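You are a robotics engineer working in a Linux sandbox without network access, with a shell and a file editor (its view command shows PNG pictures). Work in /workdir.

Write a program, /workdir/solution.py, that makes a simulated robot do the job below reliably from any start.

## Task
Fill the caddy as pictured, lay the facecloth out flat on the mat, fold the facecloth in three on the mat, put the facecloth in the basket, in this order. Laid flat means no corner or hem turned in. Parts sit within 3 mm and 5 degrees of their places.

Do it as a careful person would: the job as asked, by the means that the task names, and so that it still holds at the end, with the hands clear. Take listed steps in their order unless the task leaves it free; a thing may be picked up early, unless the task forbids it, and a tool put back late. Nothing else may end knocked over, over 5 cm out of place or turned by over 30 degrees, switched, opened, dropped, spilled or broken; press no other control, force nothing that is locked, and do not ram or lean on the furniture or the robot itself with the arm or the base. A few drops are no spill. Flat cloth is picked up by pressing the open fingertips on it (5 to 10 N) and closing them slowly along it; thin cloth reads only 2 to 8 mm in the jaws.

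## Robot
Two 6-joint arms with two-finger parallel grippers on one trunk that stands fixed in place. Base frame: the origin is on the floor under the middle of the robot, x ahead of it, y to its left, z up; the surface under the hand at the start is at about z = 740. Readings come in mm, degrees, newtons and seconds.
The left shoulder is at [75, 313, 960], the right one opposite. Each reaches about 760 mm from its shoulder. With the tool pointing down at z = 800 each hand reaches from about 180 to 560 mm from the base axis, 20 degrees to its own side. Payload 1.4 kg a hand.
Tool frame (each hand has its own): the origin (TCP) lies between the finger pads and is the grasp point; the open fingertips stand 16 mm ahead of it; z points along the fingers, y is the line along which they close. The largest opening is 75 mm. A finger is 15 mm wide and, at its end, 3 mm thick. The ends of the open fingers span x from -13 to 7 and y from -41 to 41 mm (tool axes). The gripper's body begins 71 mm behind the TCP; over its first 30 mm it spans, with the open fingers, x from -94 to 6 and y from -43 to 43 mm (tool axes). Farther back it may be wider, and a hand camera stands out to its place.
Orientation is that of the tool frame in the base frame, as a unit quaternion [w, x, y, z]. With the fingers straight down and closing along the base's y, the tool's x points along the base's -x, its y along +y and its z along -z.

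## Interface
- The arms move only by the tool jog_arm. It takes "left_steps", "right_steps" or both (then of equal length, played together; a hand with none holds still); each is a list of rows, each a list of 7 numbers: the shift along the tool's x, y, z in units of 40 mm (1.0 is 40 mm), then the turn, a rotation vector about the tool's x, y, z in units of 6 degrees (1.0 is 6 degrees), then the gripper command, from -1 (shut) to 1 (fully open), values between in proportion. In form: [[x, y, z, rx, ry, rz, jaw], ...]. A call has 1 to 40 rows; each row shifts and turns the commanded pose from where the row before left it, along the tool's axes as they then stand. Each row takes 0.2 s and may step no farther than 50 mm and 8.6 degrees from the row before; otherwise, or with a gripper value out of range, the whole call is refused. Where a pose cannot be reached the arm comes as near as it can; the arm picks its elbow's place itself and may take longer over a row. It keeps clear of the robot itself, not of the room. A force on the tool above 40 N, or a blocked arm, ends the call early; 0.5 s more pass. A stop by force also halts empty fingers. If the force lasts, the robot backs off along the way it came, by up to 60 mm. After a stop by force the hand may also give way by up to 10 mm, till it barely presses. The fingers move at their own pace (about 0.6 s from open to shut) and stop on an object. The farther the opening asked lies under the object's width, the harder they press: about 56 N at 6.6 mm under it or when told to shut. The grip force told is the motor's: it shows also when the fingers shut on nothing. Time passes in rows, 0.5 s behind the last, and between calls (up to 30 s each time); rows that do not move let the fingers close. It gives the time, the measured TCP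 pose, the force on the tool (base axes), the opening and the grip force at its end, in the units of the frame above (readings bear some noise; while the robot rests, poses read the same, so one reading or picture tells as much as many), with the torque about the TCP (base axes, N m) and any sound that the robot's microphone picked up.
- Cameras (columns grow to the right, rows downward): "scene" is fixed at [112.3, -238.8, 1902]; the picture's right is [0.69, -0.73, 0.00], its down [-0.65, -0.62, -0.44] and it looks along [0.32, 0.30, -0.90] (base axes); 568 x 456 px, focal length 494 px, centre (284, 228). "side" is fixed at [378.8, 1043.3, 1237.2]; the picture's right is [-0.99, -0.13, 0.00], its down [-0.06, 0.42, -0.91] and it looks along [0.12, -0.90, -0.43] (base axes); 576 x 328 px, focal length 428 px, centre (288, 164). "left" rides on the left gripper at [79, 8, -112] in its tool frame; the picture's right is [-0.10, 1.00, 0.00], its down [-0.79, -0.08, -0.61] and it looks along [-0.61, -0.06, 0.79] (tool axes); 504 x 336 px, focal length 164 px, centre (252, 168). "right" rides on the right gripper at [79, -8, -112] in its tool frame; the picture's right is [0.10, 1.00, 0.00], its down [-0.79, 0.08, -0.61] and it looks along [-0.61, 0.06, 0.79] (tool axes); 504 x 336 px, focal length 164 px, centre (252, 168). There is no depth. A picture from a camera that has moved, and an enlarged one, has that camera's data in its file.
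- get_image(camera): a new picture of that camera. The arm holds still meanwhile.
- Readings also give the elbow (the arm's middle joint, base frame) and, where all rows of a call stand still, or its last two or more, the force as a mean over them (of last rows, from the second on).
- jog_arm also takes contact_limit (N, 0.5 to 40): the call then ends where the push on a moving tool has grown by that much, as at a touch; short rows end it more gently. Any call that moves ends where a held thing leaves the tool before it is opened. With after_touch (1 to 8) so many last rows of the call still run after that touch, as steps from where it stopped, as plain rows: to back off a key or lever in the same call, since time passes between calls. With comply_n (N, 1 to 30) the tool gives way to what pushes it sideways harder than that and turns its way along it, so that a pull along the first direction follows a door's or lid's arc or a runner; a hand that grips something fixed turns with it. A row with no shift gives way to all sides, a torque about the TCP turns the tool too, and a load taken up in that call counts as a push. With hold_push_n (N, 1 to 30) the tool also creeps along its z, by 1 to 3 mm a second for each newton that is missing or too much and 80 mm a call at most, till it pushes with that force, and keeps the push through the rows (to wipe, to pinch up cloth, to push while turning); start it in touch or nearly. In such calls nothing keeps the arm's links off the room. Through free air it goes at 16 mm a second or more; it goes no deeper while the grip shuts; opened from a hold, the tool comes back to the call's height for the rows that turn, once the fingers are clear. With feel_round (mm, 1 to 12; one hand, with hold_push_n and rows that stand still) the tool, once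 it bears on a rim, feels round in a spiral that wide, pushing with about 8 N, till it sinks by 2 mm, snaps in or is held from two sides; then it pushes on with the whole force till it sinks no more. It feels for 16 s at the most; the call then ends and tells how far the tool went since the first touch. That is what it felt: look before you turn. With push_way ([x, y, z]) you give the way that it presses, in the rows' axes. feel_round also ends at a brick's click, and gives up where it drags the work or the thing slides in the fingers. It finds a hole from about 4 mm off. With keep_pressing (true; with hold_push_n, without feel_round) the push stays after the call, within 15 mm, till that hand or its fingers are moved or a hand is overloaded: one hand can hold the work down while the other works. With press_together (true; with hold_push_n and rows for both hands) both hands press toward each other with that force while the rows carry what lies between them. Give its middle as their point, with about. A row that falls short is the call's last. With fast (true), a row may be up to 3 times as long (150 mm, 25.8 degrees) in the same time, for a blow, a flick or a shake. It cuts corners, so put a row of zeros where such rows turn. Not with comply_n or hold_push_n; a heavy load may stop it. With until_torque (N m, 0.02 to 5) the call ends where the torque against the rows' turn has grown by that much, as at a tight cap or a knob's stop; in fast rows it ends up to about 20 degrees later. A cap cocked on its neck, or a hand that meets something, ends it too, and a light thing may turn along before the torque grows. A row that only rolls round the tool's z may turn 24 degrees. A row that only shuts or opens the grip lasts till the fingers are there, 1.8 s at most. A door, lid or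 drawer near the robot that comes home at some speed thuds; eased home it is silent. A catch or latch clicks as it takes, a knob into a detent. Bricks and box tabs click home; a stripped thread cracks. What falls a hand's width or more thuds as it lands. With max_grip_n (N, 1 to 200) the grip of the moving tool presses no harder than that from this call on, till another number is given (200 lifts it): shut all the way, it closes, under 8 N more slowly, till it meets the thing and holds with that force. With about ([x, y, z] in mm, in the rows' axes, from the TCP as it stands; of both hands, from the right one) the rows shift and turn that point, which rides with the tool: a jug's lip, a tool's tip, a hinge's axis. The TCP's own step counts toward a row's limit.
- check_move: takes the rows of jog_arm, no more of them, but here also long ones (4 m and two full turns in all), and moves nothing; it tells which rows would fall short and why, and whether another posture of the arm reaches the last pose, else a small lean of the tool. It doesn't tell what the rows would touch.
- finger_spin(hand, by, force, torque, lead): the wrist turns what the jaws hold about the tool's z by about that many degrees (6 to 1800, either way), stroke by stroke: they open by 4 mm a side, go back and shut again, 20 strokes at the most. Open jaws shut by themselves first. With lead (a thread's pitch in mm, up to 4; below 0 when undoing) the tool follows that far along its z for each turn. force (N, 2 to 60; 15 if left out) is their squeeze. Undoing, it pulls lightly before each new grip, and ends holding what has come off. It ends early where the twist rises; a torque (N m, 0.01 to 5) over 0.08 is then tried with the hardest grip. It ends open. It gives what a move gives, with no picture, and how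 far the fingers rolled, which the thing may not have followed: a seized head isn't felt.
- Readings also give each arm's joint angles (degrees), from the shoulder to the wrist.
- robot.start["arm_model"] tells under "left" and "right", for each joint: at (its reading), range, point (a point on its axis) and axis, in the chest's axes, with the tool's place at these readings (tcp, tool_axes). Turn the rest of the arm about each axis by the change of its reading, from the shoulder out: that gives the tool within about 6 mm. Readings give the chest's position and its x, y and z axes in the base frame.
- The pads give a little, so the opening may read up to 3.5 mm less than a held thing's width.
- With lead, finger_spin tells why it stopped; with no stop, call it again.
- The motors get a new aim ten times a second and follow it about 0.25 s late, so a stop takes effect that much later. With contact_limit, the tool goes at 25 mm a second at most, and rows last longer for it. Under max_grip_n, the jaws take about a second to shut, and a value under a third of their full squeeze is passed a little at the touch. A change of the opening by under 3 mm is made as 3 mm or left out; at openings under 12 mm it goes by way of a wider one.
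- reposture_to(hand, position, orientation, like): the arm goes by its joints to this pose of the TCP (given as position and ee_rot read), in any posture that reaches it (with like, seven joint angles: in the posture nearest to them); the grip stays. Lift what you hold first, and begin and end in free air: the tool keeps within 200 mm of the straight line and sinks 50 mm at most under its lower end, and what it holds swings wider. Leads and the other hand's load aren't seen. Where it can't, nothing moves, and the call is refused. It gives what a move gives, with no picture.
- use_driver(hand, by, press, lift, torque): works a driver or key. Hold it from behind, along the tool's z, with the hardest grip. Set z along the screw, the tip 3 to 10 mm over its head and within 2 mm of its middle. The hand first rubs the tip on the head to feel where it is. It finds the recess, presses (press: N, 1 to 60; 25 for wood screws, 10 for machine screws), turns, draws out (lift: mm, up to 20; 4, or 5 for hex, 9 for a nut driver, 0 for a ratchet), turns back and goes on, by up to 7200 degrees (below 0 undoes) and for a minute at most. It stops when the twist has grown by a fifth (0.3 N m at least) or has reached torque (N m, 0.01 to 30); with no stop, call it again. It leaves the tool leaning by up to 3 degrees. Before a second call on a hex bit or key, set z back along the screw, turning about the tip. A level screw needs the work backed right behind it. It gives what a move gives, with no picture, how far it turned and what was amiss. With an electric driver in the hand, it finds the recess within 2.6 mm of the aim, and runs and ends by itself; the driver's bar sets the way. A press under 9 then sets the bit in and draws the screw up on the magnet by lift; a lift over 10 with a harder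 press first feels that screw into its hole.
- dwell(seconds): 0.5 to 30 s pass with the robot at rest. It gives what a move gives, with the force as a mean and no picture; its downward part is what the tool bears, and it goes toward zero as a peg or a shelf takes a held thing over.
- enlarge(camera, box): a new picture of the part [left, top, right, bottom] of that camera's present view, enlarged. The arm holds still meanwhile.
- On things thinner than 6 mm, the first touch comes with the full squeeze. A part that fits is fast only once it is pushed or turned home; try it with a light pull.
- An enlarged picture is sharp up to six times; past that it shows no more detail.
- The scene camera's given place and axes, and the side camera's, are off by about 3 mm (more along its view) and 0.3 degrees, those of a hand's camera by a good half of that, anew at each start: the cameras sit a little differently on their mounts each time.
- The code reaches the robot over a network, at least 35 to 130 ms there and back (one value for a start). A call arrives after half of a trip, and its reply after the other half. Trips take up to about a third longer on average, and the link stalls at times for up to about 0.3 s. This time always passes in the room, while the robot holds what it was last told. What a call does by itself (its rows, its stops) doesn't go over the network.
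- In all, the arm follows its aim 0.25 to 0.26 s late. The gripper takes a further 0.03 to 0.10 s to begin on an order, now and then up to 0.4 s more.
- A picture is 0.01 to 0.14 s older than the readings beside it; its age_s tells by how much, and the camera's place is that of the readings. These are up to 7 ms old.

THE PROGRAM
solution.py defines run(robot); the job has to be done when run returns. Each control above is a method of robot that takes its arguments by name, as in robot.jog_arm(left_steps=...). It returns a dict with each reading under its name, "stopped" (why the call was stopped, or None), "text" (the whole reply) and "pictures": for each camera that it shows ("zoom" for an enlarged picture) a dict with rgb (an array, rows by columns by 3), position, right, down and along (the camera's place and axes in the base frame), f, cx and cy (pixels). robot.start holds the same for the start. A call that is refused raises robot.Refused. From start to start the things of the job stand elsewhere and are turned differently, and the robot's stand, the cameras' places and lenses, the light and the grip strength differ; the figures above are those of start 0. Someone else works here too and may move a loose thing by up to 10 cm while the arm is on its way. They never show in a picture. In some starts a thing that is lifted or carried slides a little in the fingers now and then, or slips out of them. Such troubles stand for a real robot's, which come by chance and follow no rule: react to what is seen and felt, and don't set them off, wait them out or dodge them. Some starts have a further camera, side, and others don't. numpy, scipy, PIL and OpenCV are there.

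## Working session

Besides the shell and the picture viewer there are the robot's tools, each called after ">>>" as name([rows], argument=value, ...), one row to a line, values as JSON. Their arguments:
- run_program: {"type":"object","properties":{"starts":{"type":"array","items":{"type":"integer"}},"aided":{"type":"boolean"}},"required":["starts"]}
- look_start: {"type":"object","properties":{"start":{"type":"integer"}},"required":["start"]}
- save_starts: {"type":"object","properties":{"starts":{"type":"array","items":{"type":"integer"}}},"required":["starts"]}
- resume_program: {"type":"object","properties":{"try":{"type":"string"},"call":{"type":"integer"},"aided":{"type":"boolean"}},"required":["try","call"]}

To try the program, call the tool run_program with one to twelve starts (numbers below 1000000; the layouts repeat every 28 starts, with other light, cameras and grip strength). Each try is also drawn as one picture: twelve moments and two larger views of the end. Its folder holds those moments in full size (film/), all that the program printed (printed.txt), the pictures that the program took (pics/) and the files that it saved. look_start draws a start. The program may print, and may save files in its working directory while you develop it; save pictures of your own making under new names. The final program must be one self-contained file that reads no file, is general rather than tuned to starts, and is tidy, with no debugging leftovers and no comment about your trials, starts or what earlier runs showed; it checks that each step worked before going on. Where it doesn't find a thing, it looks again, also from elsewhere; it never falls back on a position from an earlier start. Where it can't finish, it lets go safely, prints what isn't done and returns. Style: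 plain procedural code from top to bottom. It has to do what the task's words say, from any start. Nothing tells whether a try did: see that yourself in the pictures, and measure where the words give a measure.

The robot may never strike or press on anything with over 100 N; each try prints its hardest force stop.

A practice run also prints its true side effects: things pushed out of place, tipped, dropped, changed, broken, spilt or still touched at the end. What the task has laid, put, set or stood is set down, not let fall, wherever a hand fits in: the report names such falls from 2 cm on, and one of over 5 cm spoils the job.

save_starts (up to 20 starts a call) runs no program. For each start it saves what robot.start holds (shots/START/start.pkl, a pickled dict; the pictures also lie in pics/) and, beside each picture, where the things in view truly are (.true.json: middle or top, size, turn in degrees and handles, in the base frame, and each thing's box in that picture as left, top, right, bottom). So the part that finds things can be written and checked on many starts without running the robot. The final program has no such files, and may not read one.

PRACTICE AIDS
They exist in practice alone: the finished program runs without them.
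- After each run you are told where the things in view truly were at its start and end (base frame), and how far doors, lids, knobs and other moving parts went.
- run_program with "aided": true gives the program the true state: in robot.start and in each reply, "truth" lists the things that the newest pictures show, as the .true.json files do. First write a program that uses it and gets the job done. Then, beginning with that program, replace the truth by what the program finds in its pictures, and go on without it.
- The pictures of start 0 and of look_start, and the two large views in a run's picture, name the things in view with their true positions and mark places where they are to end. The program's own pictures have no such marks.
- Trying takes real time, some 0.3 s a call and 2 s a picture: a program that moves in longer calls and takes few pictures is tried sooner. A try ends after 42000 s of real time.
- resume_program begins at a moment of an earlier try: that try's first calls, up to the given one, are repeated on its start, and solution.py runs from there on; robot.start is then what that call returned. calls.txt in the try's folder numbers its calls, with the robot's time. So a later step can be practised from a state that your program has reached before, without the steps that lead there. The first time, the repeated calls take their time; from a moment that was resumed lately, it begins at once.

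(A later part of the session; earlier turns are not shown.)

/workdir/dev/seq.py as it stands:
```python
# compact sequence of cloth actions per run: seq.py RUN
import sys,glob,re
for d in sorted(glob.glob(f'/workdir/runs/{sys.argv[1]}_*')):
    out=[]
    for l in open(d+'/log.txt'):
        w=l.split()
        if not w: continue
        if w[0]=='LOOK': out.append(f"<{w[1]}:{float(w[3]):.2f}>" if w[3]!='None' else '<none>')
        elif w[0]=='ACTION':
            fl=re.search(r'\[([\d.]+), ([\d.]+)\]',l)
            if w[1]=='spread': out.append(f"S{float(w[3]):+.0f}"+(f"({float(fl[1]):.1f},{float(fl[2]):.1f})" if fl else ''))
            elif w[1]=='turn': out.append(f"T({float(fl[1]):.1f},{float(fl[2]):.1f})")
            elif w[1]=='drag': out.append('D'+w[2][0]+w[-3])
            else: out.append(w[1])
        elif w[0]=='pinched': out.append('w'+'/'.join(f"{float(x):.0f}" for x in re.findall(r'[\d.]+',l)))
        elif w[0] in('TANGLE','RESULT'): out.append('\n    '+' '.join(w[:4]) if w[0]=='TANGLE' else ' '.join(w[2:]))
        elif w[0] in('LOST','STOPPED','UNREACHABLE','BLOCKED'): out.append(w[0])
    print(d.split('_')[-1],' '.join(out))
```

>>> run_program(starts=[281,285,299,301,304,284,282,287,289,293,300,305], aided=true)

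```text
start 281: the program ran to its end; ended at 601 s after 337 calls; force stops 0; side effects: none; picture: runs/029_start281/film.png
truly, at the start (base frame, mm): orange shampoo bottle middle [573.0, 252.0, 778.0], turned -89.0 degrees; white lotion bottle middle [465.0, 434.0, 778.0], turned -108.0 degrees; pink soap pack middle [481.0, 322.0, 764.0], turned 171.0 degrees; blue dental kit middle [452.0, 212.0, 782.0], turned -121.0 degrees; facecloth middle [457.0, -395.0, 761.0], its own corners [[470.0, -399.0, 743.0], [448.0, -491.0, 743.0], [401.0, -517.0, 746.0], [426.0, -268.0, 743.0]], 29% lying open; mat top [570.0, -40.0, 744.0], turned -90.0 degrees; basket top [688.0, -441.0, 744.0], turned -89.0 degrees
truly, at the end (base frame, mm): orange shampoo bottle middle [650.0, 322.0, 784.0], turned -89.0 degrees; white lotion bottle middle [650.0, 280.0, 784.0], turned -123.0 degrees; pink soap pack middle [649.0, 240.0, 770.0], turned 90.0 degrees; blue dental kit middle [651.0, 199.0, 788.0], turned -90.0 degrees; facecloth middle [553.0, -43.0, 747.0], its own corners [[693.0, -191.0, 749.0], [694.0, 95.0, 747.0], [410.0, 103.0, 747.0], [409.0, -180.0, 748.0]], 99% lying open; mat top [570.0, -40.0, 744.0], turned -90.0 degrees; basket top [688.0, -441.0, 744.0], turned -89.0 degrees

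start 285: the program ran to its end; ended at 661 s after 391 calls; force stops 0; side effects: none; picture: runs/029_start285/film.png
truly, at the start (base frame, mm): orange shampoo bottle middle [470.0, 282.0, 778.0], turned -132.0 degrees; white lotion bottle middle [427.0, 224.0, 778.0], turned -93.0 degrees; pink soap pack middle [518.0, 357.0, 764.0], turned 146.0 degrees; blue dental kit middle [535.0, 215.0, 782.0], turned -71.0 degrees; facecloth middle [453.0, -413.0, 762.0], its own corners [[464.0, -417.0, 743.0], [445.0, -509.0, 751.0], [392.0, -446.0, 788.0], [420.0, -292.0, 743.0]], 25% lying open; mat top [570.0, -40.0, 744.0], turned -90.0 degrees; basket top [665.0, -469.0, 744.0], turned -87.0 degrees
truly, at the end (base frame, mm): orange shampoo bottle middle [648.0, 323.0, 784.0], turned -117.0 degrees; white lotion bottle middle [648.0, 282.0, 784.0], turned -78.0 degrees; pink soap pack middle [649.0, 240.0, 770.0], turned 91.0 degrees; blue dental kit middle [650.0, 199.0, 788.0], turned -90.0 degrees; facecloth middle [545.0, -83.0, 747.0], its own corners [[469.0, -264.0, 743.0], [720.0, -170.0, 750.0], [624.0, 101.0, 747.0], [360.0, -6.0, 745.0]], 97% lying open; mat top [570.0, -40.0, 744.0], turned -90.0 degrees; basket top [665.0, -469.0, 744.0], turned -87.0 degrees

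start 299: the program ran to its end; ended at 734 s after 440 calls; force stops 0; side effects: none; picture: runs/029_start299/film.png
truly, at the start (base frame, mm): orange shampoo bottle middle [460.0, 343.0, 778.0], turned 116.0 degrees; white lotion bottle middle [578.0, 354.0, 778.0], turned 91.0 degrees; pink soap pack middle [518.0, 272.0, 764.0], turned 29.0 degrees; blue dental kit middle [533.0, 331.0, 782.0], turned -113.0 degrees; facecloth middle [485.0, -378.0, 760.0], its own corners [[511.0, -372.0, 743.0], [512.0, -472.0, 753.0], [380.0, -478.0, 744.0], [485.0, -248.0, 743.0]], 34% lying open; mat top [570.0, 10.0, 744.0], turned -90.0 degrees; basket top [691.0, -415.0, 744.0], turned -85.0 degrees
truly, at the end (base frame, mm): orange shampoo bottle middle [647.0, 371.0, 784.0], turned 126.0 degrees; white lotion bottle middle [647.0, 331.0, 784.0], turned 62.0 degrees; pink soap pack middle [647.0, 290.0, 770.0], turned 91.0 degrees; blue dental kit middle [649.0, 249.0, 788.0], turned -89.0 degrees; facecloth middle [550.0, 20.0, 747.0], its own corners [[409.0, -125.0, 747.0], [693.0, -112.0, 750.0], [685.0, 170.0, 747.0], [416.0, 160.0, 749.0]], 97% lying open; mat top [570.0, 10.0, 744.0], turned -90.0 degrees; basket top [691.0, -415.0, 744.0], turned -85.0 degrees; spectacle case middle [495.0, -735.0, 753.0], turned -4.0 degrees

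start 301: the program ran to its end; ended at 776 s after 461 calls; force stops 0; side effects: none; picture: runs/029_start301/film.png
truly, at the start (base frame, mm): orange shampoo bottle middle [563.0, 303.0, 778.0], turned -69.0 degrees; white lotion bottle middle [472.0, 338.0, 778.0], turned 28.0 degrees; pink soap pack middle [559.0, 196.0, 764.0], turned 88.0 degrees; blue dental kit middle [506.0, 265.0, 782.0], turned -107.0 degrees; facecloth middle [484.0, -419.0, 762.0], its own corners [[494.0, -416.0, 742.0], [512.0, -515.0, 743.0], [514.0, -548.0, 743.0], [403.0, -308.0, 743.0]], 30% lying open; mat top [570.0, -40.0, 744.0], turned -90.0 degrees; basket top [703.0, -433.0, 744.0], turned -94.0 degrees
truly, at the end (base frame, mm): orange shampoo bottle middle [651.0, 323.0, 784.0], turned -99.0 degrees; white lotion bottle middle [649.0, 280.0, 784.0], turned 28.0 degrees; pink soap pack middle [651.0, 240.0, 770.0], turned 90.0 degrees; blue dental kit middle [651.0, 199.0, 788.0], turned -90.0 degrees; facecloth middle [551.0, -38.0, 747.0], its own corners [[423.0, 115.0, 747.0], [402.0, -169.0, 747.0], [687.0, -183.0, 747.0], [692.0, 104.0, 750.0]], 98% lying open; mat top [570.0, -40.0, 744.0], turned -90.0 degrees; basket top [703.0, -433.0, 744.0], turned -94.0 degrees

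start 304: the program ran to its end; ended at 636 s after 409 calls; force stops 0; side effects: none; picture: runs/029_start304/film.png
truly, at the start (base frame, mm): orange shampoo bottle middle [568.0, 233.0, 778.0], turned -1.0 degrees; white lotion bottle middle [410.0, 386.0, 778.0], turned -72.0 degrees; pink soap pack middle [510.0, 328.0, 764.0], turned -164.0 degrees; blue dental kit middle [512.0, 253.0, 782.0], turned -71.0 degrees; facecloth middle [461.0, -319.0, 762.0], its own corners [[481.0, -305.0, 743.0], [480.0, -411.0, 751.0], [392.0, -446.0, 760.0], [456.0, -186.0, 743.0]], 28% lying open; mat top [570.0, 10.0, 744.0], turned -90.0 degrees; basket top [667.0, -391.0, 744.0], turned -87.0 degrees
truly, at the end (base frame, mm): orange shampoo bottle middle [648.0, 372.0, 784.0], turned 22.0 degrees; white lotion bottle middle [648.0, 331.0, 784.0], turned -87.0 degrees; pink soap pack middle [649.0, 290.0, 770.0], turned -89.0 degrees; blue dental kit middle [649.0, 249.0, 788.0], turned -89.0 degrees; facecloth middle [554.0, 11.0, 747.0], its own corners [[690.0, -130.0, 747.0], [695.0, 154.0, 747.0], [423.0, 159.0, 748.0], [407.0, -125.0, 747.0]], 99% lying open; mat top [570.0, 10.0, 744.0], turned -90.0 degrees; basket top [667.0, -391.0, 744.0], turned -87.0 degrees; spectacle case middle [495.0, -735.0, 753.0], turned -4.0 degrees

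start 284: the program ran to its end; ended at 575 s after 361 calls; force stops 0; side effects: none; picture: runs/029_start284/film.png
truly, at the start (base frame, mm): orange shampoo bottle middle [414.0, 233.0, 778.0], turned -97.0 degrees; white lotion bottle middle [334.0, 325.0, 778.0], turned 19.0 degrees; pink soap pack middle [267.0, 381.0, 764.0], turned -25.0 degrees; blue dental kit middle [404.0, 354.0, 782.0], turned -105.0 degrees; facecloth middle [358.0, -360.0, 766.0], its own corners [[361.0, -352.0, 742.0], [385.0, -454.0, 747.0], [410.0, -402.0, 797.0], [290.0, -248.0, 743.0]], 23% lying open; mat top [420.0, 10.0, 744.0], turned -90.0 degrees; basket top [538.0, -372.0, 744.0], turned -81.0 degrees; onyx caddy middle [500.0, 310.0, 754.0], turned -90.0 degrees; basket middle [538.0, -372.0, 756.0], turned -81.0 degrees
truly, at the end (base frame, mm): orange shampoo bottle middle [500.0, 372.0, 784.0], turned -72.0 degrees; white lotion bottle middle [501.0, 330.0, 784.0], turned 19.0 degrees; pink soap pack middle [500.0, 292.0, 770.0], turned -90.0 degrees; blue dental kit middle [499.0, 249.0, 788.0], turned -90.0 degrees; facecloth middle [412.0, 9.0, 747.0], its own corners [[275.0, -135.0, 747.0], [551.0, -136.0, 748.0], [549.0, 152.0, 747.0], [268.0, 152.0, 747.0]], 99% lying open; mat top [420.0, 10.0, 744.0], turned -90.0 degrees; basket top [538.0, -372.0, 744.0], turned -81.0 degrees; spectacle case middle [345.0, -735.0, 753.0], turned -4.0 degrees; perfume middle [425.0, -650.0, 753.0], turned 2.0 degrees; mailer left front ear middle [283.0, -929.0, 741.0], turned to -0.0 degrees (shut 90.0, open 0.0)
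truly, parts that move: mailer left front ear turns from 90 (shut) to 0 (open) degrees: -0 at the start, -0 to -0 on the way, -0 at the end

start 282: the program ran to its end; ended at 663 s after 394 calls; force stops 0; side effects: none; picture: runs/029_start282/film.png
truly, at the start (base frame, mm): orange shampoo bottle middle [435.0, 202.0, 778.0], turned 113.0 degrees; white lotion bottle middle [482.0, 260.0, 778.0], turned -6.0 degrees; pink soap pack middle [435.0, 353.0, 764.0], turned -98.0 degrees; blue dental kit middle [356.0, 259.0, 782.0], turned -98.0 degrees; facecloth middle [433.0, -424.0, 760.0], its own corners [[451.0, -426.0, 743.0], [431.0, -518.0, 743.0], [350.0, -536.0, 746.0], [412.0, -295.0, 743.0]], 32% lying open; mat top [470.0, -40.0, 744.0], turned -90.0 degrees; basket top [586.0, -434.0, 744.0], turned -82.0 degrees; onyx caddy middle [550.0, 260.0, 754.0], turned -90.0 degrees
truly, at the end (base frame, mm): orange shampoo bottle middle [550.0, 323.0, 784.0], turned 128.0 degrees; white lotion bottle middle [550.0, 281.0, 784.0], turned -6.0 degrees; pink soap pack middle [551.0, 241.0, 770.0], turned -90.0 degrees; blue dental kit middle [550.0, 199.0, 788.0], turned -90.0 degrees; facecloth middle [395.0, -91.0, 753.0], its own corners [[367.0, -205.0, 768.0], [537.0, -201.0, 747.0], [457.0, 73.0, 749.0], [279.0, 16.0, 750.0]], 61% lying open; mat top [470.0, -40.0, 744.0], turned -90.0 degrees; basket top [586.0, -434.0, 744.0], turned -82.0 degrees; spectacle case middle [395.0, -785.0, 753.0], turned -4.0 degrees; perfume middle [475.0, -700.0, 753.0], turned 2.0 degrees

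start 287: the program ran to its end; ended at 685 s after 410 calls; force stops 0; side effects: none; picture: runs/029_start287/film.png
truly, at the start (base frame, mm): orange shampoo bottle middle [465.0, 445.0, 778.0], turned 148.0 degrees; white lotion bottle middle [533.0, 375.0, 778.0], turned -13.0 degrees; pink soap pack middle [470.0, 346.0, 764.0], turned 13.0 degrees; blue dental kit middle [405.0, 302.0, 782.0], turned -63.0 degrees; facecloth middle [467.0, -284.0, 763.0], its own corners [[472.0, -281.0, 742.0], [480.0, -379.0, 743.0], [454.0, -412.0, 744.0], [411.0, -165.0, 743.0]], 27% lying open; mat top [520.0, 60.0, 744.0], turned -90.0 degrees; basket top [637.0, -319.0, 744.0], turned -90.0 degrees; basket middle [637.0, -319.0, 756.0], turned -90.0 degrees
truly, at the end (base frame, mm): orange shampoo bottle middle [599.0, 421.0, 784.0], turned 144.0 degrees; white lotion bottle middle [600.0, 382.0, 784.0], turned -28.0 degrees; pink soap pack middle [599.0, 340.0, 770.0], turned 90.0 degrees; blue dental kit middle [599.0, 299.0, 788.0], turned -89.0 degrees; facecloth middle [502.0, 60.0, 747.0], its own corners [[645.0, 207.0, 747.0], [363.0, 201.0, 750.0], [357.0, -85.0, 747.0], [641.0, -80.0, 749.0]], 98% lying open; mat top [520.0, 60.0, 744.0], turned -90.0 degrees; basket top [637.0, -319.0, 744.0], turned -90.0 degrees; spectacle case middle [445.0, -685.0, 753.0], turned -4.0 degrees; perfume middle [525.0, -600.0, 753.0], turned 2.0 degrees
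truly, parts that move: mailer left front ear turns from 90 (shut) to 0 (open) degrees: -0 at the start, -0 to -0 on the way, -0 at the end

start 289: the program ran to its end; ended at 627 s after 392 calls; force stops 0; side effects: none; picture: runs/029_start289/film.png
truly, at the start (base frame, mm): orange shampoo bottle middle [317.0, 456.0, 778.0], turned -65.0 degrees; white lotion bottle middle [412.0, 360.0, 778.0], turned -5.0 degrees; pink soap pack middle [435.0, 511.0, 764.0], turned -84.0 degrees; blue dental kit middle [346.0, 396.0, 782.0], turned -108.0 degrees; facecloth middle [415.0, -238.0, 765.0], its own corners [[434.0, -234.0, 743.0], [413.0, -321.0, 749.0], [454.0, -268.0, 802.0], [378.0, -113.0, 743.0]], 23% lying open; mat top [470.0, 110.0, 744.0], turned -90.0 degrees; basket top [593.0, -300.0, 744.0], turned -80.0 degrees; onyx caddy middle [550.0, 410.0, 754.0], turned -90.0 degrees
truly, at the end (base frame, mm): orange shampoo bottle middle [550.0, 472.0, 784.0], turned -70.0 degrees; white lotion bottle middle [550.0, 431.0, 784.0], turned -19.0 degrees; pink soap pack middle [549.0, 390.0, 770.0], turned -90.0 degrees; blue dental kit middle [550.0, 349.0, 788.0], turned -90.0 degrees; facecloth middle [412.0, 165.0, 752.0], its own corners [[411.0, 12.0, 747.0], [398.0, 65.0, 747.0], [465.0, 281.0, 747.0], [584.0, 192.0, 747.0]], 63% lying open; mat top [470.0, 110.0, 744.0], turned -90.0 degrees; basket top [593.0, -300.0, 744.0], turned -80.0 degrees; spectacle case middle [395.0, -635.0, 753.0], turned -4.0 degrees; mailer left front ear middle [333.0, -829.0, 741.0], turned to -0.0 degrees (shut 90.0, open 0.0); perfume middle [475.0, -550.0, 753.0], turned 2.0 degrees; mailer left inner wall middle [422.0, -751.0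, 741.0], turned to 0.0 degrees (shut 90.0, open 0.0); mailer left wall top middle [422.0, -785.0, 741.0], turned to 0.0 degrees (shut 90.0, open 0.0); mailer left outer wall middle [422.0, -820.0, 741.0], turned to -0.0 degrees (shut 90.0, open 0.0)
truly, parts that move: mailer left front ear turns from 90 (shut) to 0 (open) degrees: -0 at the start, -0 to -0 on the way, -0 at the end; mailer left inner wall turns from 90 (shut) to 0 (open) degrees: 0 at the start, 0 to 0 on the way, 0 at the end; mailer left outer wall turns from 90 (shut) to 0 (open) degrees: -0 at the start, -0 to -0 on the way, -0 at the end; mailer left wall top turns from 90 (shut) to 0 (open) degrees: 0 at the start, 0 to 0 on the way, 0 at the end

start 293: the program ran to its end; ended at 635 s after 382 calls; force stops 0; side effects: none; picture: runs/029_start293/film.png
truly, at the start (base frame, mm): orange shampoo bottle middle [507.0, 272.0, 778.0], turned -128.0 degrees; white lotion bottle middle [340.0, 234.0, 778.0], turned 34.0 degrees; pink soap pack middle [469.0, 330.0, 764.0], turned -121.0 degrees; blue dental kit middle [479.0, 221.0, 782.0], turned -108.0 degrees; facecloth middle [463.0, -360.0, 762.0], its own corners [[478.0, -358.0, 742.0], [480.0, -455.0, 743.0], [479.0, -490.0, 743.0], [395.0, -241.0, 743.0]], 30% lying open; mat top [520.0, 10.0, 744.0], turned -90.0 degrees; basket top [640.0, -382.0, 744.0], turned -94.0 degrees; onyx caddy middle [600.0, 310.0, 754.0], turned -90.0 degrees
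truly, at the end (base frame, mm): orange shampoo bottle middle [600.0, 371.0, 784.0], turned -147.0 degrees; white lotion bottle middle [599.0, 332.0, 784.0], turned 49.0 degrees; pink soap pack middle [599.0, 290.0, 770.0], turned -90.0 degrees; blue dental kit middle [600.0, 249.0, 788.0], turned -89.0 degrees; facecloth middle [602.0, -17.0, 757.0], its own corners [[453.0, 41.0, 747.0], [600.0, 143.0, 754.0], [681.0, -108.0, 747.0], [578.0, -140.0, 769.0]], 47% lying open; mat top [520.0, 10.0, 744.0], turned -90.0 degrees; basket top [640.0, -382.0, 744.0], turned -94.0 degrees; spectacle case middle [445.0, -735.0, 753.0], turned -4.0 degrees; perfume middle [525.0, -650.0, 753.0], turned 2.0 degrees

start 300: the program ran to its end; ended at 671 s after 411 calls; force stops 0; side effects: none; picture: runs/029_start300/film.png
truly, at the start (base frame, mm): orange shampoo bottle middle [498.0, 285.0, 778.0], turned 176.0 degrees; white lotion bottle middle [428.0, 457.0, 778.0], turned 136.0 degrees; pink soap pack middle [397.0, 391.0, 764.0], turned -133.0 degrees; blue dental kit middle [370.0, 329.0, 782.0], turned -60.0 degrees; facecloth middle [454.0, -289.0, 761.0], its own corners [[468.0, -289.0, 743.0], [445.0, -382.0, 743.0], [375.0, -403.0, 746.0], [438.0, -155.0, 744.0]], 31% lying open; mat top [520.0, 60.0, 744.0], turned -90.0 degrees; basket top [639.0, -369.0, 744.0], turned -81.0 degrees; onyx caddy middle [600.0, 360.0, 754.0], turned -90.0 degrees
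truly, at the end (base frame, mm): orange shampoo bottle middle [599.0, 423.0, 784.0], turned -175.0 degrees; white lotion bottle middle [599.0, 381.0, 784.0], turned 106.0 degrees; pink soap pack middle [599.0, 341.0, 770.0], turned -89.0 degrees; blue dental kit middle [599.0, 300.0, 788.0], turned -89.0 degrees; facecloth middle [507.0, 61.0, 747.0], its own corners [[654.0, -79.0, 747.0], [374.0, -85.0, 748.0], [358.0, 199.0, 749.0], [639.0, 207.0, 750.0]], 99% lying open; mat top [520.0, 60.0, 744.0], turned -90.0 degrees; basket top [639.0, -369.0, 744.0], turned -81.0 degrees; spectacle case middle [445.0, -685.0, 753.0], turned -4.0 degrees; perfume middle [525.0, -600.0, 753.0], turned 2.0 degrees; mailer left front ear middle [383.0, -879.0, 741.0], turned to -0.0 degrees (shut 90.0, open 0.0)
truly, parts that move: mailer left front ear turns from 90 (shut) to 0 (open) degrees: -0 at the start, -0 to -0 on the way, -0 at the end

start 305: the program ran to its end; ended at 541 s after 346 calls; force stops 0; side effects: none; picture: runs/029_start305/film.png
truly, at the start (base frame, mm): orange shampoo bottle middle [532.0, 327.0, 778.0], turned 170.0 degrees; white lotion bottle middle [407.0, 439.0, 778.0], turned -57.0 degrees; pink soap pack middle [505.0, 394.0, 764.0], turned 154.0 degrees; blue dental kit middle [384.0, 365.0, 782.0], turned -71.0 degrees; facecloth middle [441.0, -266.0, 760.0], its own corners [[457.0, -267.0, 743.0], [428.0, -359.0, 744.0], [354.0, -374.0, 754.0], [429.0, -131.0, 743.0]], 32% lying open; mat top [520.0, 110.0, 744.0], turned -90.0 degrees; basket top [618.0, -308.0, 744.0], turned -98.0 degrees; onyx caddy middle [600.0, 410.0, 754.0], turned -90.0 degrees
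truly, at the end (base frame, mm): orange shampoo bottle middle [599.0, 473.0, 784.0], turned 180.0 degrees; white lotion bottle middle [600.0, 430.0, 784.0], turned -58.0 degrees; pink soap pack middle [600.0, 390.0, 770.0], turned 90.0 degrees; blue dental kit middle [599.0, 349.0, 788.0], turned -90.0 degrees; facecloth middle [515.0, 109.0, 747.0], its own corners [[380.0, 263.0, 747.0], [364.0, -23.0, 747.0], [648.0, -42.0, 747.0], [659.0, 246.0, 747.0]], 100% lying open; mat top [520.0, 110.0, 744.0], turned -90.0 degrees; basket top [618.0, -308.0, 744.0], turned -98.0 degrees; spectacle case middle [445.0, -635.0, 753.0], turned -4.0 degrees; mailer left inner wall middle [473.0, -751.0, 741.0], turned to 0.0 degrees (shut 90.0, open 0.0); perfume middle [525.0, -550.0, 753.0], turned 2.0 degrees; mailer left wall top middle [473.0, -785.0, 741.0], turned to 0.0 degrees (shut 90.0, open 0.0)
truly, parts that move: mailer left inner wall turns from 90 (shut) to 0 (open) degrees: 0 at the start, 0 to 0 on the way, 0 at the end; mailer left wall top turns from 90 (shut) to 0 (open) degrees: 0 at the start, 0 to 0 on the way, 0 at the end; mailer left front ear turns from 90 (shut) to 0 (open) degrees: -0 at the start, -0 to -0 on the way, -0 at the end
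```

```bash
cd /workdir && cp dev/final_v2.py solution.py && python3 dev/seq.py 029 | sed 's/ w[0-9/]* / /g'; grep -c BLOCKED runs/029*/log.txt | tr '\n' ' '
```

```text
start281 <23:0.28> Dr3 <24:0.37> 
    TANGLE heap <25:0.25> Dr5 <26:0.25> Dr5 <27:0.34> S+28(1.3,1.5) <28:0.67> T(1.3,1.1) STOPPED <29:0.67> T(1.1,1.1) <30:0.45> S+28(0.6,1.3) <31:0.94> S+0(0.1,0.2) <32:0.98> True 300
start282 <24:0.31> Dr3 <25:0.44> 
    TANGLE heap <26:0.23> Dr5 STOPPED <27:0.23> Dl5 STOPPED <28:0.35> S-28(1.3,0.8) <29:0.49> T(1.3,0.4) <30:0.41> S-28(1.5,1.2) <31:0.54> S+28(0.1,0.5) <32:0.54> S+28(0.0,1.5) <33:0.51> S+28(0.2,1.5) <34:0.48> T(0.3,1.5) <35:0.36> S+28(1.1,1.1) <36:0.60> False 407
start284 <24:0.22> Dr3 STOPPED <25:0.34> 
    TANGLE heap <26:0.25> Dr5 <27:0.31> S-28(1.5,0.8) <28:0.45> T(0.5,1.3) <29:0.56> Dr5 <30:0.57> Dl5 <31:0.35> S+28(1.3,1.3) <32:0.54> T(1.3,0.5) <33:0.36> S+28(0.0,1.3) <34:0.76> S+0(0.0,0.1) <35:0.98> True 338
start285 <23:0.25> Dr3 <24:0.43> 
    TANGLE heap <25:0.25> Dl5 STOPPED <26:0.28> Dl5 <27:0.36> S+28(1.5,1.3) <28:0.49> T(1.3,1.3) <29:0.34> S-28(0.8,0.1) <30:0.40> T(1.3,1.3) <31:0.27> Dl5 <32:0.41> S-28(1.5,1.2) <33:0.62> T(0.9,1.1) <34:0.44> S+28(0.1,1.1) <35:0.96> False 407
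start287 <27:0.25> Dr3 <28:0.40> 
    TANGLE heap <29:0.23> Dr5 <30:0.30> S+28(1.3,1.5) <31:0.62> T(0.6,0.9) <32:0.48> Dl5 <33:0.35> S+28(0.7,1.3) <34:0.75> S+0(0.1,0.2) <35:0.96> True 260 
    TANGLE half 13 [-14.7 S+0(9.0,9.0) <36:0.61> S-28(1.3,0.7) <37:0.61> T(1.0,0.8) <38:0.39> S+0(0.2,0.1) <39:0.98> True 129
start289 <25:0.23> Dr3 <26:0.45> 
    TANGLE heap <27:0.23> Dr5 STOPPED <28:0.24> Dr5 <29:0.36> S-28(0.9,0.3) <30:0.44> T(0.7,0.3) <31:0.30> S+28(1.3,1.3) <32:0.28> T(1.3,1.3) <33:0.24> S-28(1.3,0.3) <34:0.23> T(1.3,1.1) <35:0.22> Dl5 <36:0.41> S-28(1.5,0.8) <37:0.61> False 394
start293 <25:0.30> Dr3 <26:0.35> 
    TANGLE heap STOPPED <27:0.24> Dr5 <28:0.32> Dl5 <29:0.40> S+28(1.3,1.5) <30:0.38> T(1.3,1.5) <31:0.37> Dl5 <32:0.41> S+28(1.5,1.3) STOPPED STOPPED <33:0.44> Dl5 <34:0.33> S-28(1.3,0.5) <35:0.62> S-28(1.3,0.2) <36:0.60> T(1.3,1.2) <37:0.48> False 391
start299 <27:0.34> Dr3 <28:0.45> 
    TANGLE heap <29:0.21> Dr5 <30:0.22> Dr5 <31:0.21> Dl5 <32:0.22> Dr5 <33:0.44> S-28(1.3,0.5) <34:0.69> S+0(0.0,0.1) <35:0.97> True 243 
    TANGLE half 13 [-25.6 S+0(9.0,9.0) <36:0.61> S-28(1.3,0.7) <37:0.61> T(1.0,0.8) <38:0.38> S-28(0.9,0.5) <39:0.94> S+0(0.0,0.1) <40:0.96> True 176
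start300 <24:0.29> Dr3 <25:0.45> 
    TANGLE heap <26:0.21> Dr5 <27:0.25> Dl5 <28:0.39> S+28(0.3,0.6) <29:0.60> S-28(0.3,0.1) <30:0.91> S+0(0.2,0.2) <31:0.97> S+0(1.0,0.0) <32:0.95> S-28(1.3,0.0) <33:0.91> S+0(0.0,0.1) <34:0.91> S+28(0.0,1.5) <35:0.97> S+0(0.0,0.1) <36:0.98> True 432
start301 <28:0.29> Dr3 <29:0.39> 
    TANGLE heap <30:0.26> Dl5 <31:0.33> S-28(1.3,0.7) <32:0.64> T(1.3,0.7) <33:0.49> S+28(0.8,1.3) <34:0.58> S+28(0.2,0.6) <35:0.94> S+0(0.0,0.1) <36:0.99> True 274 
    TANGLE half 26 [-8.1 S+0(9.0,9.0) <37:0.46> S+28(0.8,1.0) <38:0.43> T(0.8,1.0) <39:0.57> S-28(0.5,0.0) <40:0.92> S+0(0.1,0.0) <41:0.98> True 174
start304 BLOCKED <26:0.27> Dr3 <27:0.46> 
    TANGLE heap <28:0.21> Dr5 <29:0.30> S+28(0.7,1.5) STOPPED STOPPED <30:0.59> T(1.3,1.0) <31:0.52> S+0(0.0,0.0) <32:0.99> True 164 
    TANGLE half 8 [-55.2 S+0(9.0,9.0) <33:0.76> S+28(0.6,0.5) <34:0.73> S-28(0.7,0.1) <35:0.79> S-28(1.5,0.1) <36:0.90> S+0(0.1,0.1) <37:0.97> True 186
start305 <24:0.32> Dr3 <25:0.38> 
    TANGLE heap <26:0.20> Dl5 <27:0.32> Dl5 <28:0.42> S-28(1.5,1.2) <29:0.65> S-28(1.1,0.2) <30:0.69> T(0.9,0.5) <31:0.45> S+28(0.0,0.3) <32:0.87> S+0(0.0,0.0) STOPPED <33:0.87> S+0(0.0,0.4) <34:0.98> True 306
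runs/029_start281/log.txt:0 runs/029_start282/log.txt:0 runs/029_start284/log.txt:0 runs/029_start285/log.txt:0 runs/029_start287/log.txt:0 runs/029_start289/log.txt:0 runs/029_start293/log.txt:0 runs/029_start299/log.txt:0 runs/029_start300/log.txt:0 runs/029_start301/log.txt:0 runs/029_start304/log.txt:1 runs/029_start305/log.txt:0 
```

```bash
cd /workdir && for s in 281 293 304 305 284; do echo == $s; grep "^STOPPED" runs/029_start$s/log.txt | sed -e 's/the commanded pose.*//; s/array//g; s/  */ /g' | cut -c1-130; done; python3 dev/top2.py 029 282:29-36 289:29-36 293:29-36 300:29-36
```

```text
== 281
STOPPED 450.4 stopped in row 2 (left hand): the held thing left the tool; 
== 293
STOPPED 227.5 stopped in row 4 (left hand): the held thing left the tool; 
STOPPED 453.2 stopped in row 2 (left hand): the held thing left the tool; 
STOPPED 457.0 fell short 2 {'left': (([395.5, 32.5, 801.4]), ([32.9, 52.1, 71. , 59.9, 87.5, 52.6]), [1.5, -0.6, -1.8], [[33.0, 53
== 304
STOPPED 326.9 fell short 3 {'left': (([368.6, 34.6, 843.2]), ([33.6, 37.4, 87. , 56.9, 87.5, 80.7]), [-1.4, 0.4, -1.7], [[34.0, 42
STOPPED 327.8 fell short 2 {'left': (([368.2, 34. , 882.1]), ([33.7, 34.8, 82. , 64.5, 87.6, 80.7]), [1.4, -0.8, -2.1], [[34.0, 37
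== 305
STOPPED 487.8 fell short 34 {'left': (([583.4, 234.4, 900.2]), ([ 5.9, 61.1, 30. , 74.2, 75.9, -42.5]), [-6.4, 0.7, -1.2], [[-2.0,
== 284
STOPPED 178.4 stopped in row 6 (right hand): the held thing left the tool; 
```

View /workdir/v/a.png

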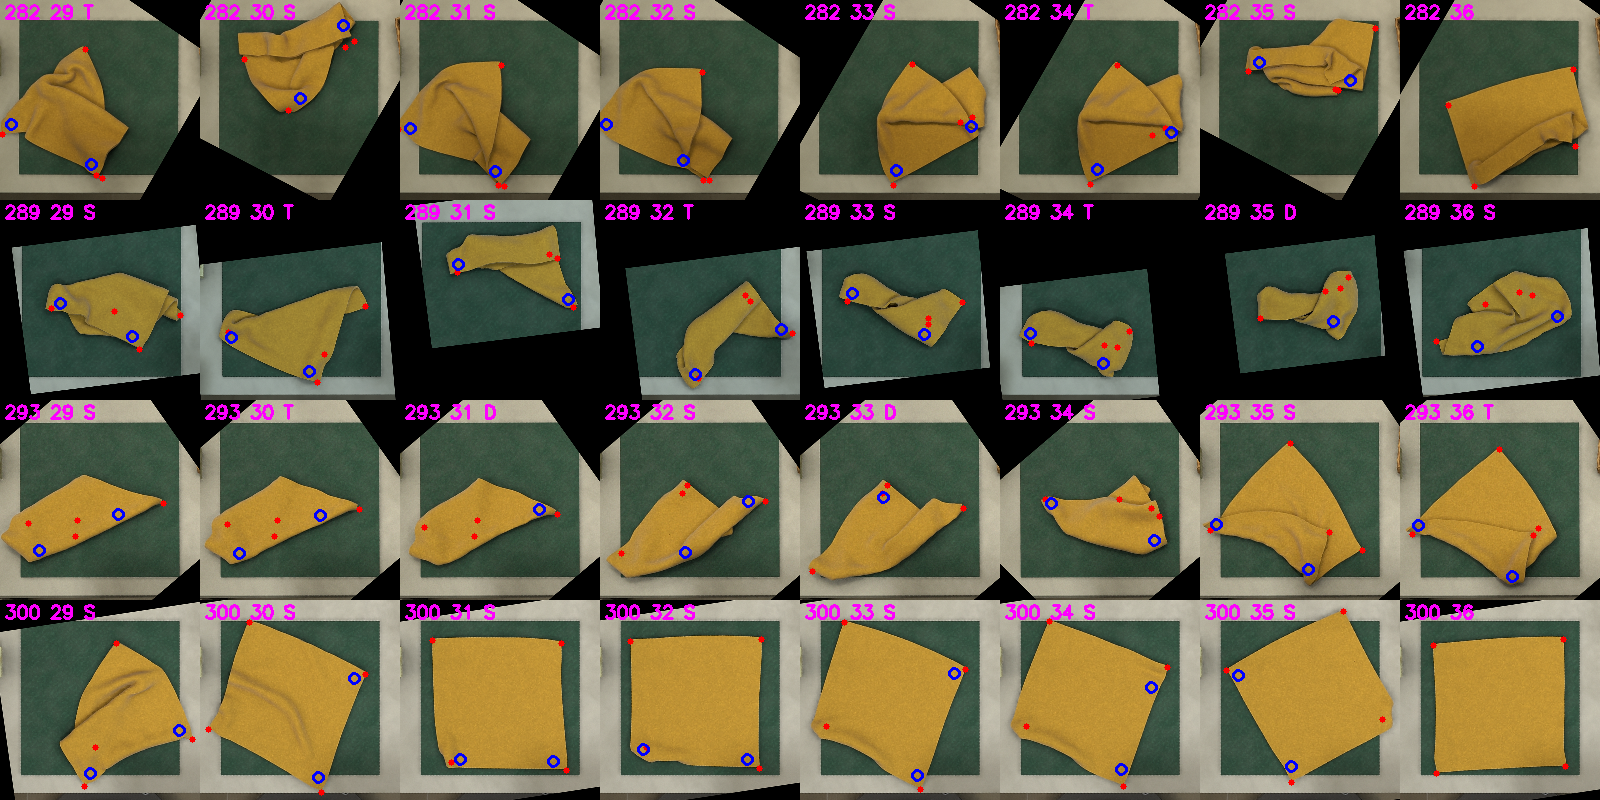

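```bash
cd /workdir && for s in 304 305 293; do grep -B4 -A1 "^FELL" runs/029_start$s/log.txt | grep -E "FELL|ACTION|WISH|STOPPED" | sed -e "s/'[a-z_]*grip[a-z_]*: [0-9.]*', //g; s/array//g; s/  */ /g" | cut -c1-640 | head -5; done; echo; grep -h -B5 -E "^pinched.*(\[0\.|, 0\.)" runs/02[689]_*/log.txt | grep -E "ACTION|shut|pinched" | sed -e 's/lag \[[^]]*\]//; s/  */ /g' | cut -c1-130 | tail -52; grep -h ^pinched runs/02[689]_*/log.txt | wc -l
```

```text
FELL SHORT ['clock: 326.9', 'right_grip_force: 0.0']
STOPPED 326.9 fell short 3 {'left': (([368.6, 34.6, 843.2]), ([33.6, 37.4, 87. , 56.9, 87.5, 80.7]), [-1.4, 0.4, -1.7], [[34.0, 42.0, 91.0, 46.0, 89.0, 81.0], [34.0, 36.0, 86.0, 58.0, 88.0, 81.0]]), 'right': (([ 531.1, -161.4, 795.2]), ([ 17.4, 85.9, 4.7, 88.1, 89.9, -11.5]), [9.8, 3.2, -0.1], [[16.0, 65.0, 47.0, 68.0, 91.0, -13.0], [18.0, 66.0, 32.0, 79.0, 90.0, -11.0]])}
FELL SHORT ['clock: 327.8', 'right_grip_force: 0.1']
STOPPED 327.8 fell short 2 {'left': (([368.2, 34. , 882.1]), ([33.7, 34.8, 82. , 64.5, 87.6, 80.7]), [1.4, -0.8, -2.1], [[34.0, 37.0, 87.0, 57.0, 88.0, 81.0]]), 'right': (([ 516.4, -164.9, 933.4]), ([ 17.5, 60.4, 23.2, 88.7, 89.9, -11.4]), [5.4, 2.4, 0.3], [[17.0, 86.0, 5.0, 88.0, 90.0, -12.0]])}
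ACTION spread 103 0.0 0.6 [0.0, 0.0] [(-66, 15, 0), (-62, 0, 10)]
WISH [580.3 221.5]
WISH [366.7 132.1]
FELL SHORT ['clock: 487.8', 'left hand out of reach, approached as far as the arm can: row 26 (row 26: the arm would meet the other arm; short by 10.0 mm and 2.0 degrees)', 'right hand out of reach, approached as far as the arm can: row 26 (row 26: the arm would meet the other arm; short by 18.0 mm and 1.0 degrees)']
STOPPED 487.8 fell short 34 {'left': (([583.4, 234.4, 900.2]), ([ 5.9, 61.1, 30. , 74.2, 75.9, -42.5]), [-6.4, 0.7, -1.2], [[-2.0, 55.0, 40.0, 72.0, 77.0, -39.0], [7.0, 61.0, 31.0, 73.0, 75.0, -44.0], [8.0, 64.0, 32.0, 72.0, 76.0, -49.0], [8.0, 68.0, 33.0, 71.0, 77.0, -54.0]]), 'right': (([375. , 124.4, 908.6]), ([ 56. , 61.9, 26.7, 78.6, 110.7, 58.6]), [-2.6, -4.5, -0.5], [[43.0, 59.0, 29.0, 79.0, 109.0, 53.0], [58.0, 67.0, 20.0, 81.0, 112.0, 60.0], [56.0, 66.0, 28.0, 78.0, 104.0, 80.0], [53.0, 66.0, 35.0, 75.0, 96.0, 100.0]])}
STOPPED 453.2 stopped in row 2 (left hand): the held thing left the tool; the commanded pose is now the measured one 2 {'left': (([399.7, 29.2, 794. ]), ([33. , 52.5, 71.8, 57.2, 87.5, 52.6]), [0.1, 0.3, -0.3], [[33.0, 53.0, 72.0, 56.0, 88.0, 53.0]])}
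FELL SHORT ['clock: 457.0', 'left hand out of reach, approached as far as the arm can: row 1 (row 1: the arm would meet the other arm; short by 11.0 mm and 0.0 degrees)', 'right_grip_force: 37.0']
STOPPED 457.0 fell short 2 {'left': (([395.5, 32.5, 801.4]), ([32.9, 52.1, 71. , 59.9, 87.5, 52.6]), [1.5, -0.6, -1.8], [[33.0, 53.0, 72.0, 57.0, 88.0, 53.0]])}

pinched [2.2, 0.0]
ACTION spread 107 28.0 0.6 [0.16, 0.74] [(13, 15, 0), (17, 21, 0)]
shut left 461.5 P [565.5 76. 764.2] F [-6.04, 3.87, 5.54] w 0.6 0.6 
shut right 461.5 P [ 620.9 -139.2 767.8] F [-6.07, -2.86, 2.82] w 4.0 33.9 
pinched [0.6, 4.0]
ACTION drag left [575.5 76.3] [562. 119.] 5 -26 18
shut left 494.7 P [581.2 72.5 764.9] F [2.62, -0.99, 7.0] w 0.0 32.0 
pinched [0.0]
ACTION drag left [ 446.4 -124.7] [505.3 -3.1] 5 -86 27
shut left 304.9 P [ 450.8 -131.9 763.3] F [-1.28, 1.28, 5.41] w 0.0 18.3 
pinched [0.0]
ACTION spread 90 28.0 0.3 [1.5, 1.3] [(8, 0, 0), (31, 21, -10)]
shut left 367.2 P [440.5 152.7 766.8] F [-3.68, 3.97, 7.42] w 0.0 1.8 
shut right 367.2 P [526. 10.3 768.1] F [-5.98, -4.45, 6.21] w 2.2 52.3 
pinched [0.0, 2.2]
ACTION turn 84 259 75 [1.3, 1.12]
shut left 445.6 P [401.7 -33.5 766.9] F [-4.0, 4.37, 5.97] w 0.0 33.4 
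shut right 445.6 P [ 478.5 -176.2 765.8] F [-4.93, -3.06, 6.54] w 4.0 37.0 
pinched [0.0, 4.0]
pinched [4.2]
ACTION drag right [503.8 7.3] [462. 74.6] 5 88 18
shut right 274.8 P [506. 13.1 773.8] F [-0.76, -0.12, 0.94] w 0.0 45.2 
pinched [0.0]
ACTION spread 98 28.0 0.6 [0.08, 0.45] [(-41, 0, 0), (-48, 0, 0)]
shut left 467.2 P [400.4 152.1 760.6] F [2.76, -0.08, 7.21] w 0.0 39.3 
shut right 467.2 P [306.6 -26.5 764.4] F [-4.01, -3.14, 9.88] w 7.8 42.1 
pinched [0.0, 7.6]
pinched [4.3, 7.4]
ACTION drag right [362. 138.4] [404. 120.3] 5 109 18
shut right 369.7 P [363.6 142.2 766. ] F [2.76, 2.28, 7.31] w 0.0 24.4 
pinched [0.0]
ACTION spread 88 28.0 0.6 [1.3, 1.5] [(22, 0, 0), (27, 6, 0)]
shut left 340.8 P [408.7 135.4 768.9] F [-3.15, 3.6, 7.81] w 3.1 36.5 
shut right 340.8 P [488.7 -23.7 767.7] F [-0.64, -2.2, 5.71] w 0.0 46.2 
pinched [3.1, 0.0]
ACTION turn 90 126 -14 [1.3, 1.5]
shut left 374.1 P [397.4 141. 767.4] F [-3.34, 4.49, 8.25] w 4.2 37.0 
shut right 374.1 P [484.6 -30.6 767.5] F [2.44, -0.59, 6.02] w 0.0 31.7 
pinched [3.8, 0.0]
ACTION spread 88 28.0 0.6 [1.5, 1.3] [(21, 0, 0), (40, 3, 0)]
shut left 449.2 P [403.9 32.3 765.1] F [-3.89, 3.76, 6.85] w 0.0 25.4 
shut right 449.2 P [513.1 -92.5 765.4] F [4.44, 0.95, 7.47] w 2.4 36.4 
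pinched [0.0, 2.4]
shut right 342.0 P [569.1 69.1 766.4] F [-3.59, -2.34, 4.37] w 9.2 36.4 
pinched [8.5]
ACTION drag left [558.1 -48.9] [559.4 -50.2] 5 -80 39
shut left 378.8 P [561.7 -52.1 764.1] F [-3.01, 1.13, 3.71] w 0.0 27.2 
pinched [0.0]
ACTION spread 107 0.0 0.6 [0.0, 0.15] [(67, 0, 0), (69, 24, 0)]
shut left 560.8 P [363.8 12.3 762.9] F [-4.0, 2.83, 7.19] w 0.0 38.9 
shut right 560.8 P [572.5 -53.1 767. ] F [4.07, 0.86, 6.91] w 4.0 38.3 
pinched [0.0, 4.0]
337
```

```bash
cd /workdir && grep -n -B9 -A6 "FELL SHORT \['clock: 326.9" runs/029_start304/log.txt | sed -e 's/array//g; s/  */ /g' | cut -c1-210; grep -E " 32[0-9]\.[0-9] s" runs/029_start304/calls.txt; grep -l "REPOSTURE" runs/02[0-9]*/log.txt; grep -c "FELL SHORT" runs/02[0-9]*/log.txt | grep -v ":0"
```

```text
126-ACTION spread 94 28.0 0.6 [0.66, 1.5] [(-11, 9, 20), (-3, 0, 0)]
127-WISH [499.5 48.3]
128-WISH [ 458.6 -116.6]
129-shut left 304.9 P [501.7 34.1 766.9] lag [0.61, 1.85, -1.92, 1.6, 1.1, 0.77] F [-5.07, 3.97, 5.44] w 4.8 35.5 
130-shut right 304.9 P [ 456.7 -108.6 769.3] lag [0.56, 1.04, -0.78, 0.37, 0.56, 0.78] F [-4.42, -3.22, 6.07] w 6.4 42.1 
131-REPOSTURE REFUSED right [ 455.9 -102.8 793.1] it found no way there; nothing moved
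132-pinched [4.8, 6.4]
133-stroked left 323.2 P [393.8 21.3 763. ] lag [-0.14, -0.36, 0.9, 4.31, 1.07, 0.07] F [6.4, -4.6, 1.7] w 60.8 1.6 
134-stroked right 323.2 P [ 517.1 -164.5 766.7] lag [-1.55, -22.12, 45.12, -25.33, 1.05, -2.02] F [15.3, 6.9, 5.5] w 60.4 1.1 
135:FELL SHORT ['clock: 326.9', 'left_grip_width: 60.4', 'left_grip_force: 0.2', 'right_grip_width: 60.4', 'right_grip_force: 0.0']
136-STOPPED 326.9 fell short 3 {'left': (([368.6, 34.6, 843.2]), ([33.6, 37.4, 87. , 56.9, 87.5, 80.7]), [-1.4, 0.4, -1.7], [[34.0, 42.0, 91.0, 46.0, 89.0, 81.0], [34.0, 36.0, 86.0, 58.0, 88.0, 81.0]]), 'right'
137-FELL SHORT ['clock: 327.8', 'left_grip_width: 60.4', 'left_grip_force: 0.0', 'right_grip_width: 60.4', 'right_grip_force: 0.1']
138-STOPPED 327.8 fell short 2 {'left': (([368.2, 34. , 882.1]), ([33.7, 34.8, 82. , 64.5, 87.6, 80.7]), [1.4, -0.8, -2.1], [[34.0, 37.0, 87.0, 57.0, 88.0, 81.0]]), 'right': (([ 516.4, -164.9, 933.4]), ([ 17.5,
139-LOOK 30 333 0.594 ([[572, 112, 750], [676, -102, 748], [554, -124, 747], [407, 54, 747]], 0.61, 778.0)
140-flat? 0.594 [(255, 21), (167, 15), (242, 27), (184, 30)] [(57, 15), (95, 9), (96, 14), (88, 8)] 16 26
141-hem [404.5 51.2] 268 26 [1.3, 1.0] 4.51
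235 321.0 s jog_arm
236 323.2 s jog_arm
237 324.1 s jog_arm
238 324.9 s reposture_to
239 325.7 s reposture_to
240 326.9 s jog_arm
241 327.8 s jog_arm
runs/027_start1001/log.txt
runs/028_start259/log.txt
runs/028_start274/log.txt
runs/029_start282/log.txt
runs/029_start304/log.txt
runs/023_start152/log.txt:2
runs/024_start159/log.txt:2
runs/028_start259/log.txt:2
runs/028_start261/log.txt:2
runs/029_start293/log.txt:1
runs/029_start304/log.txt:2
runs/029_start305/log.txt:1
```

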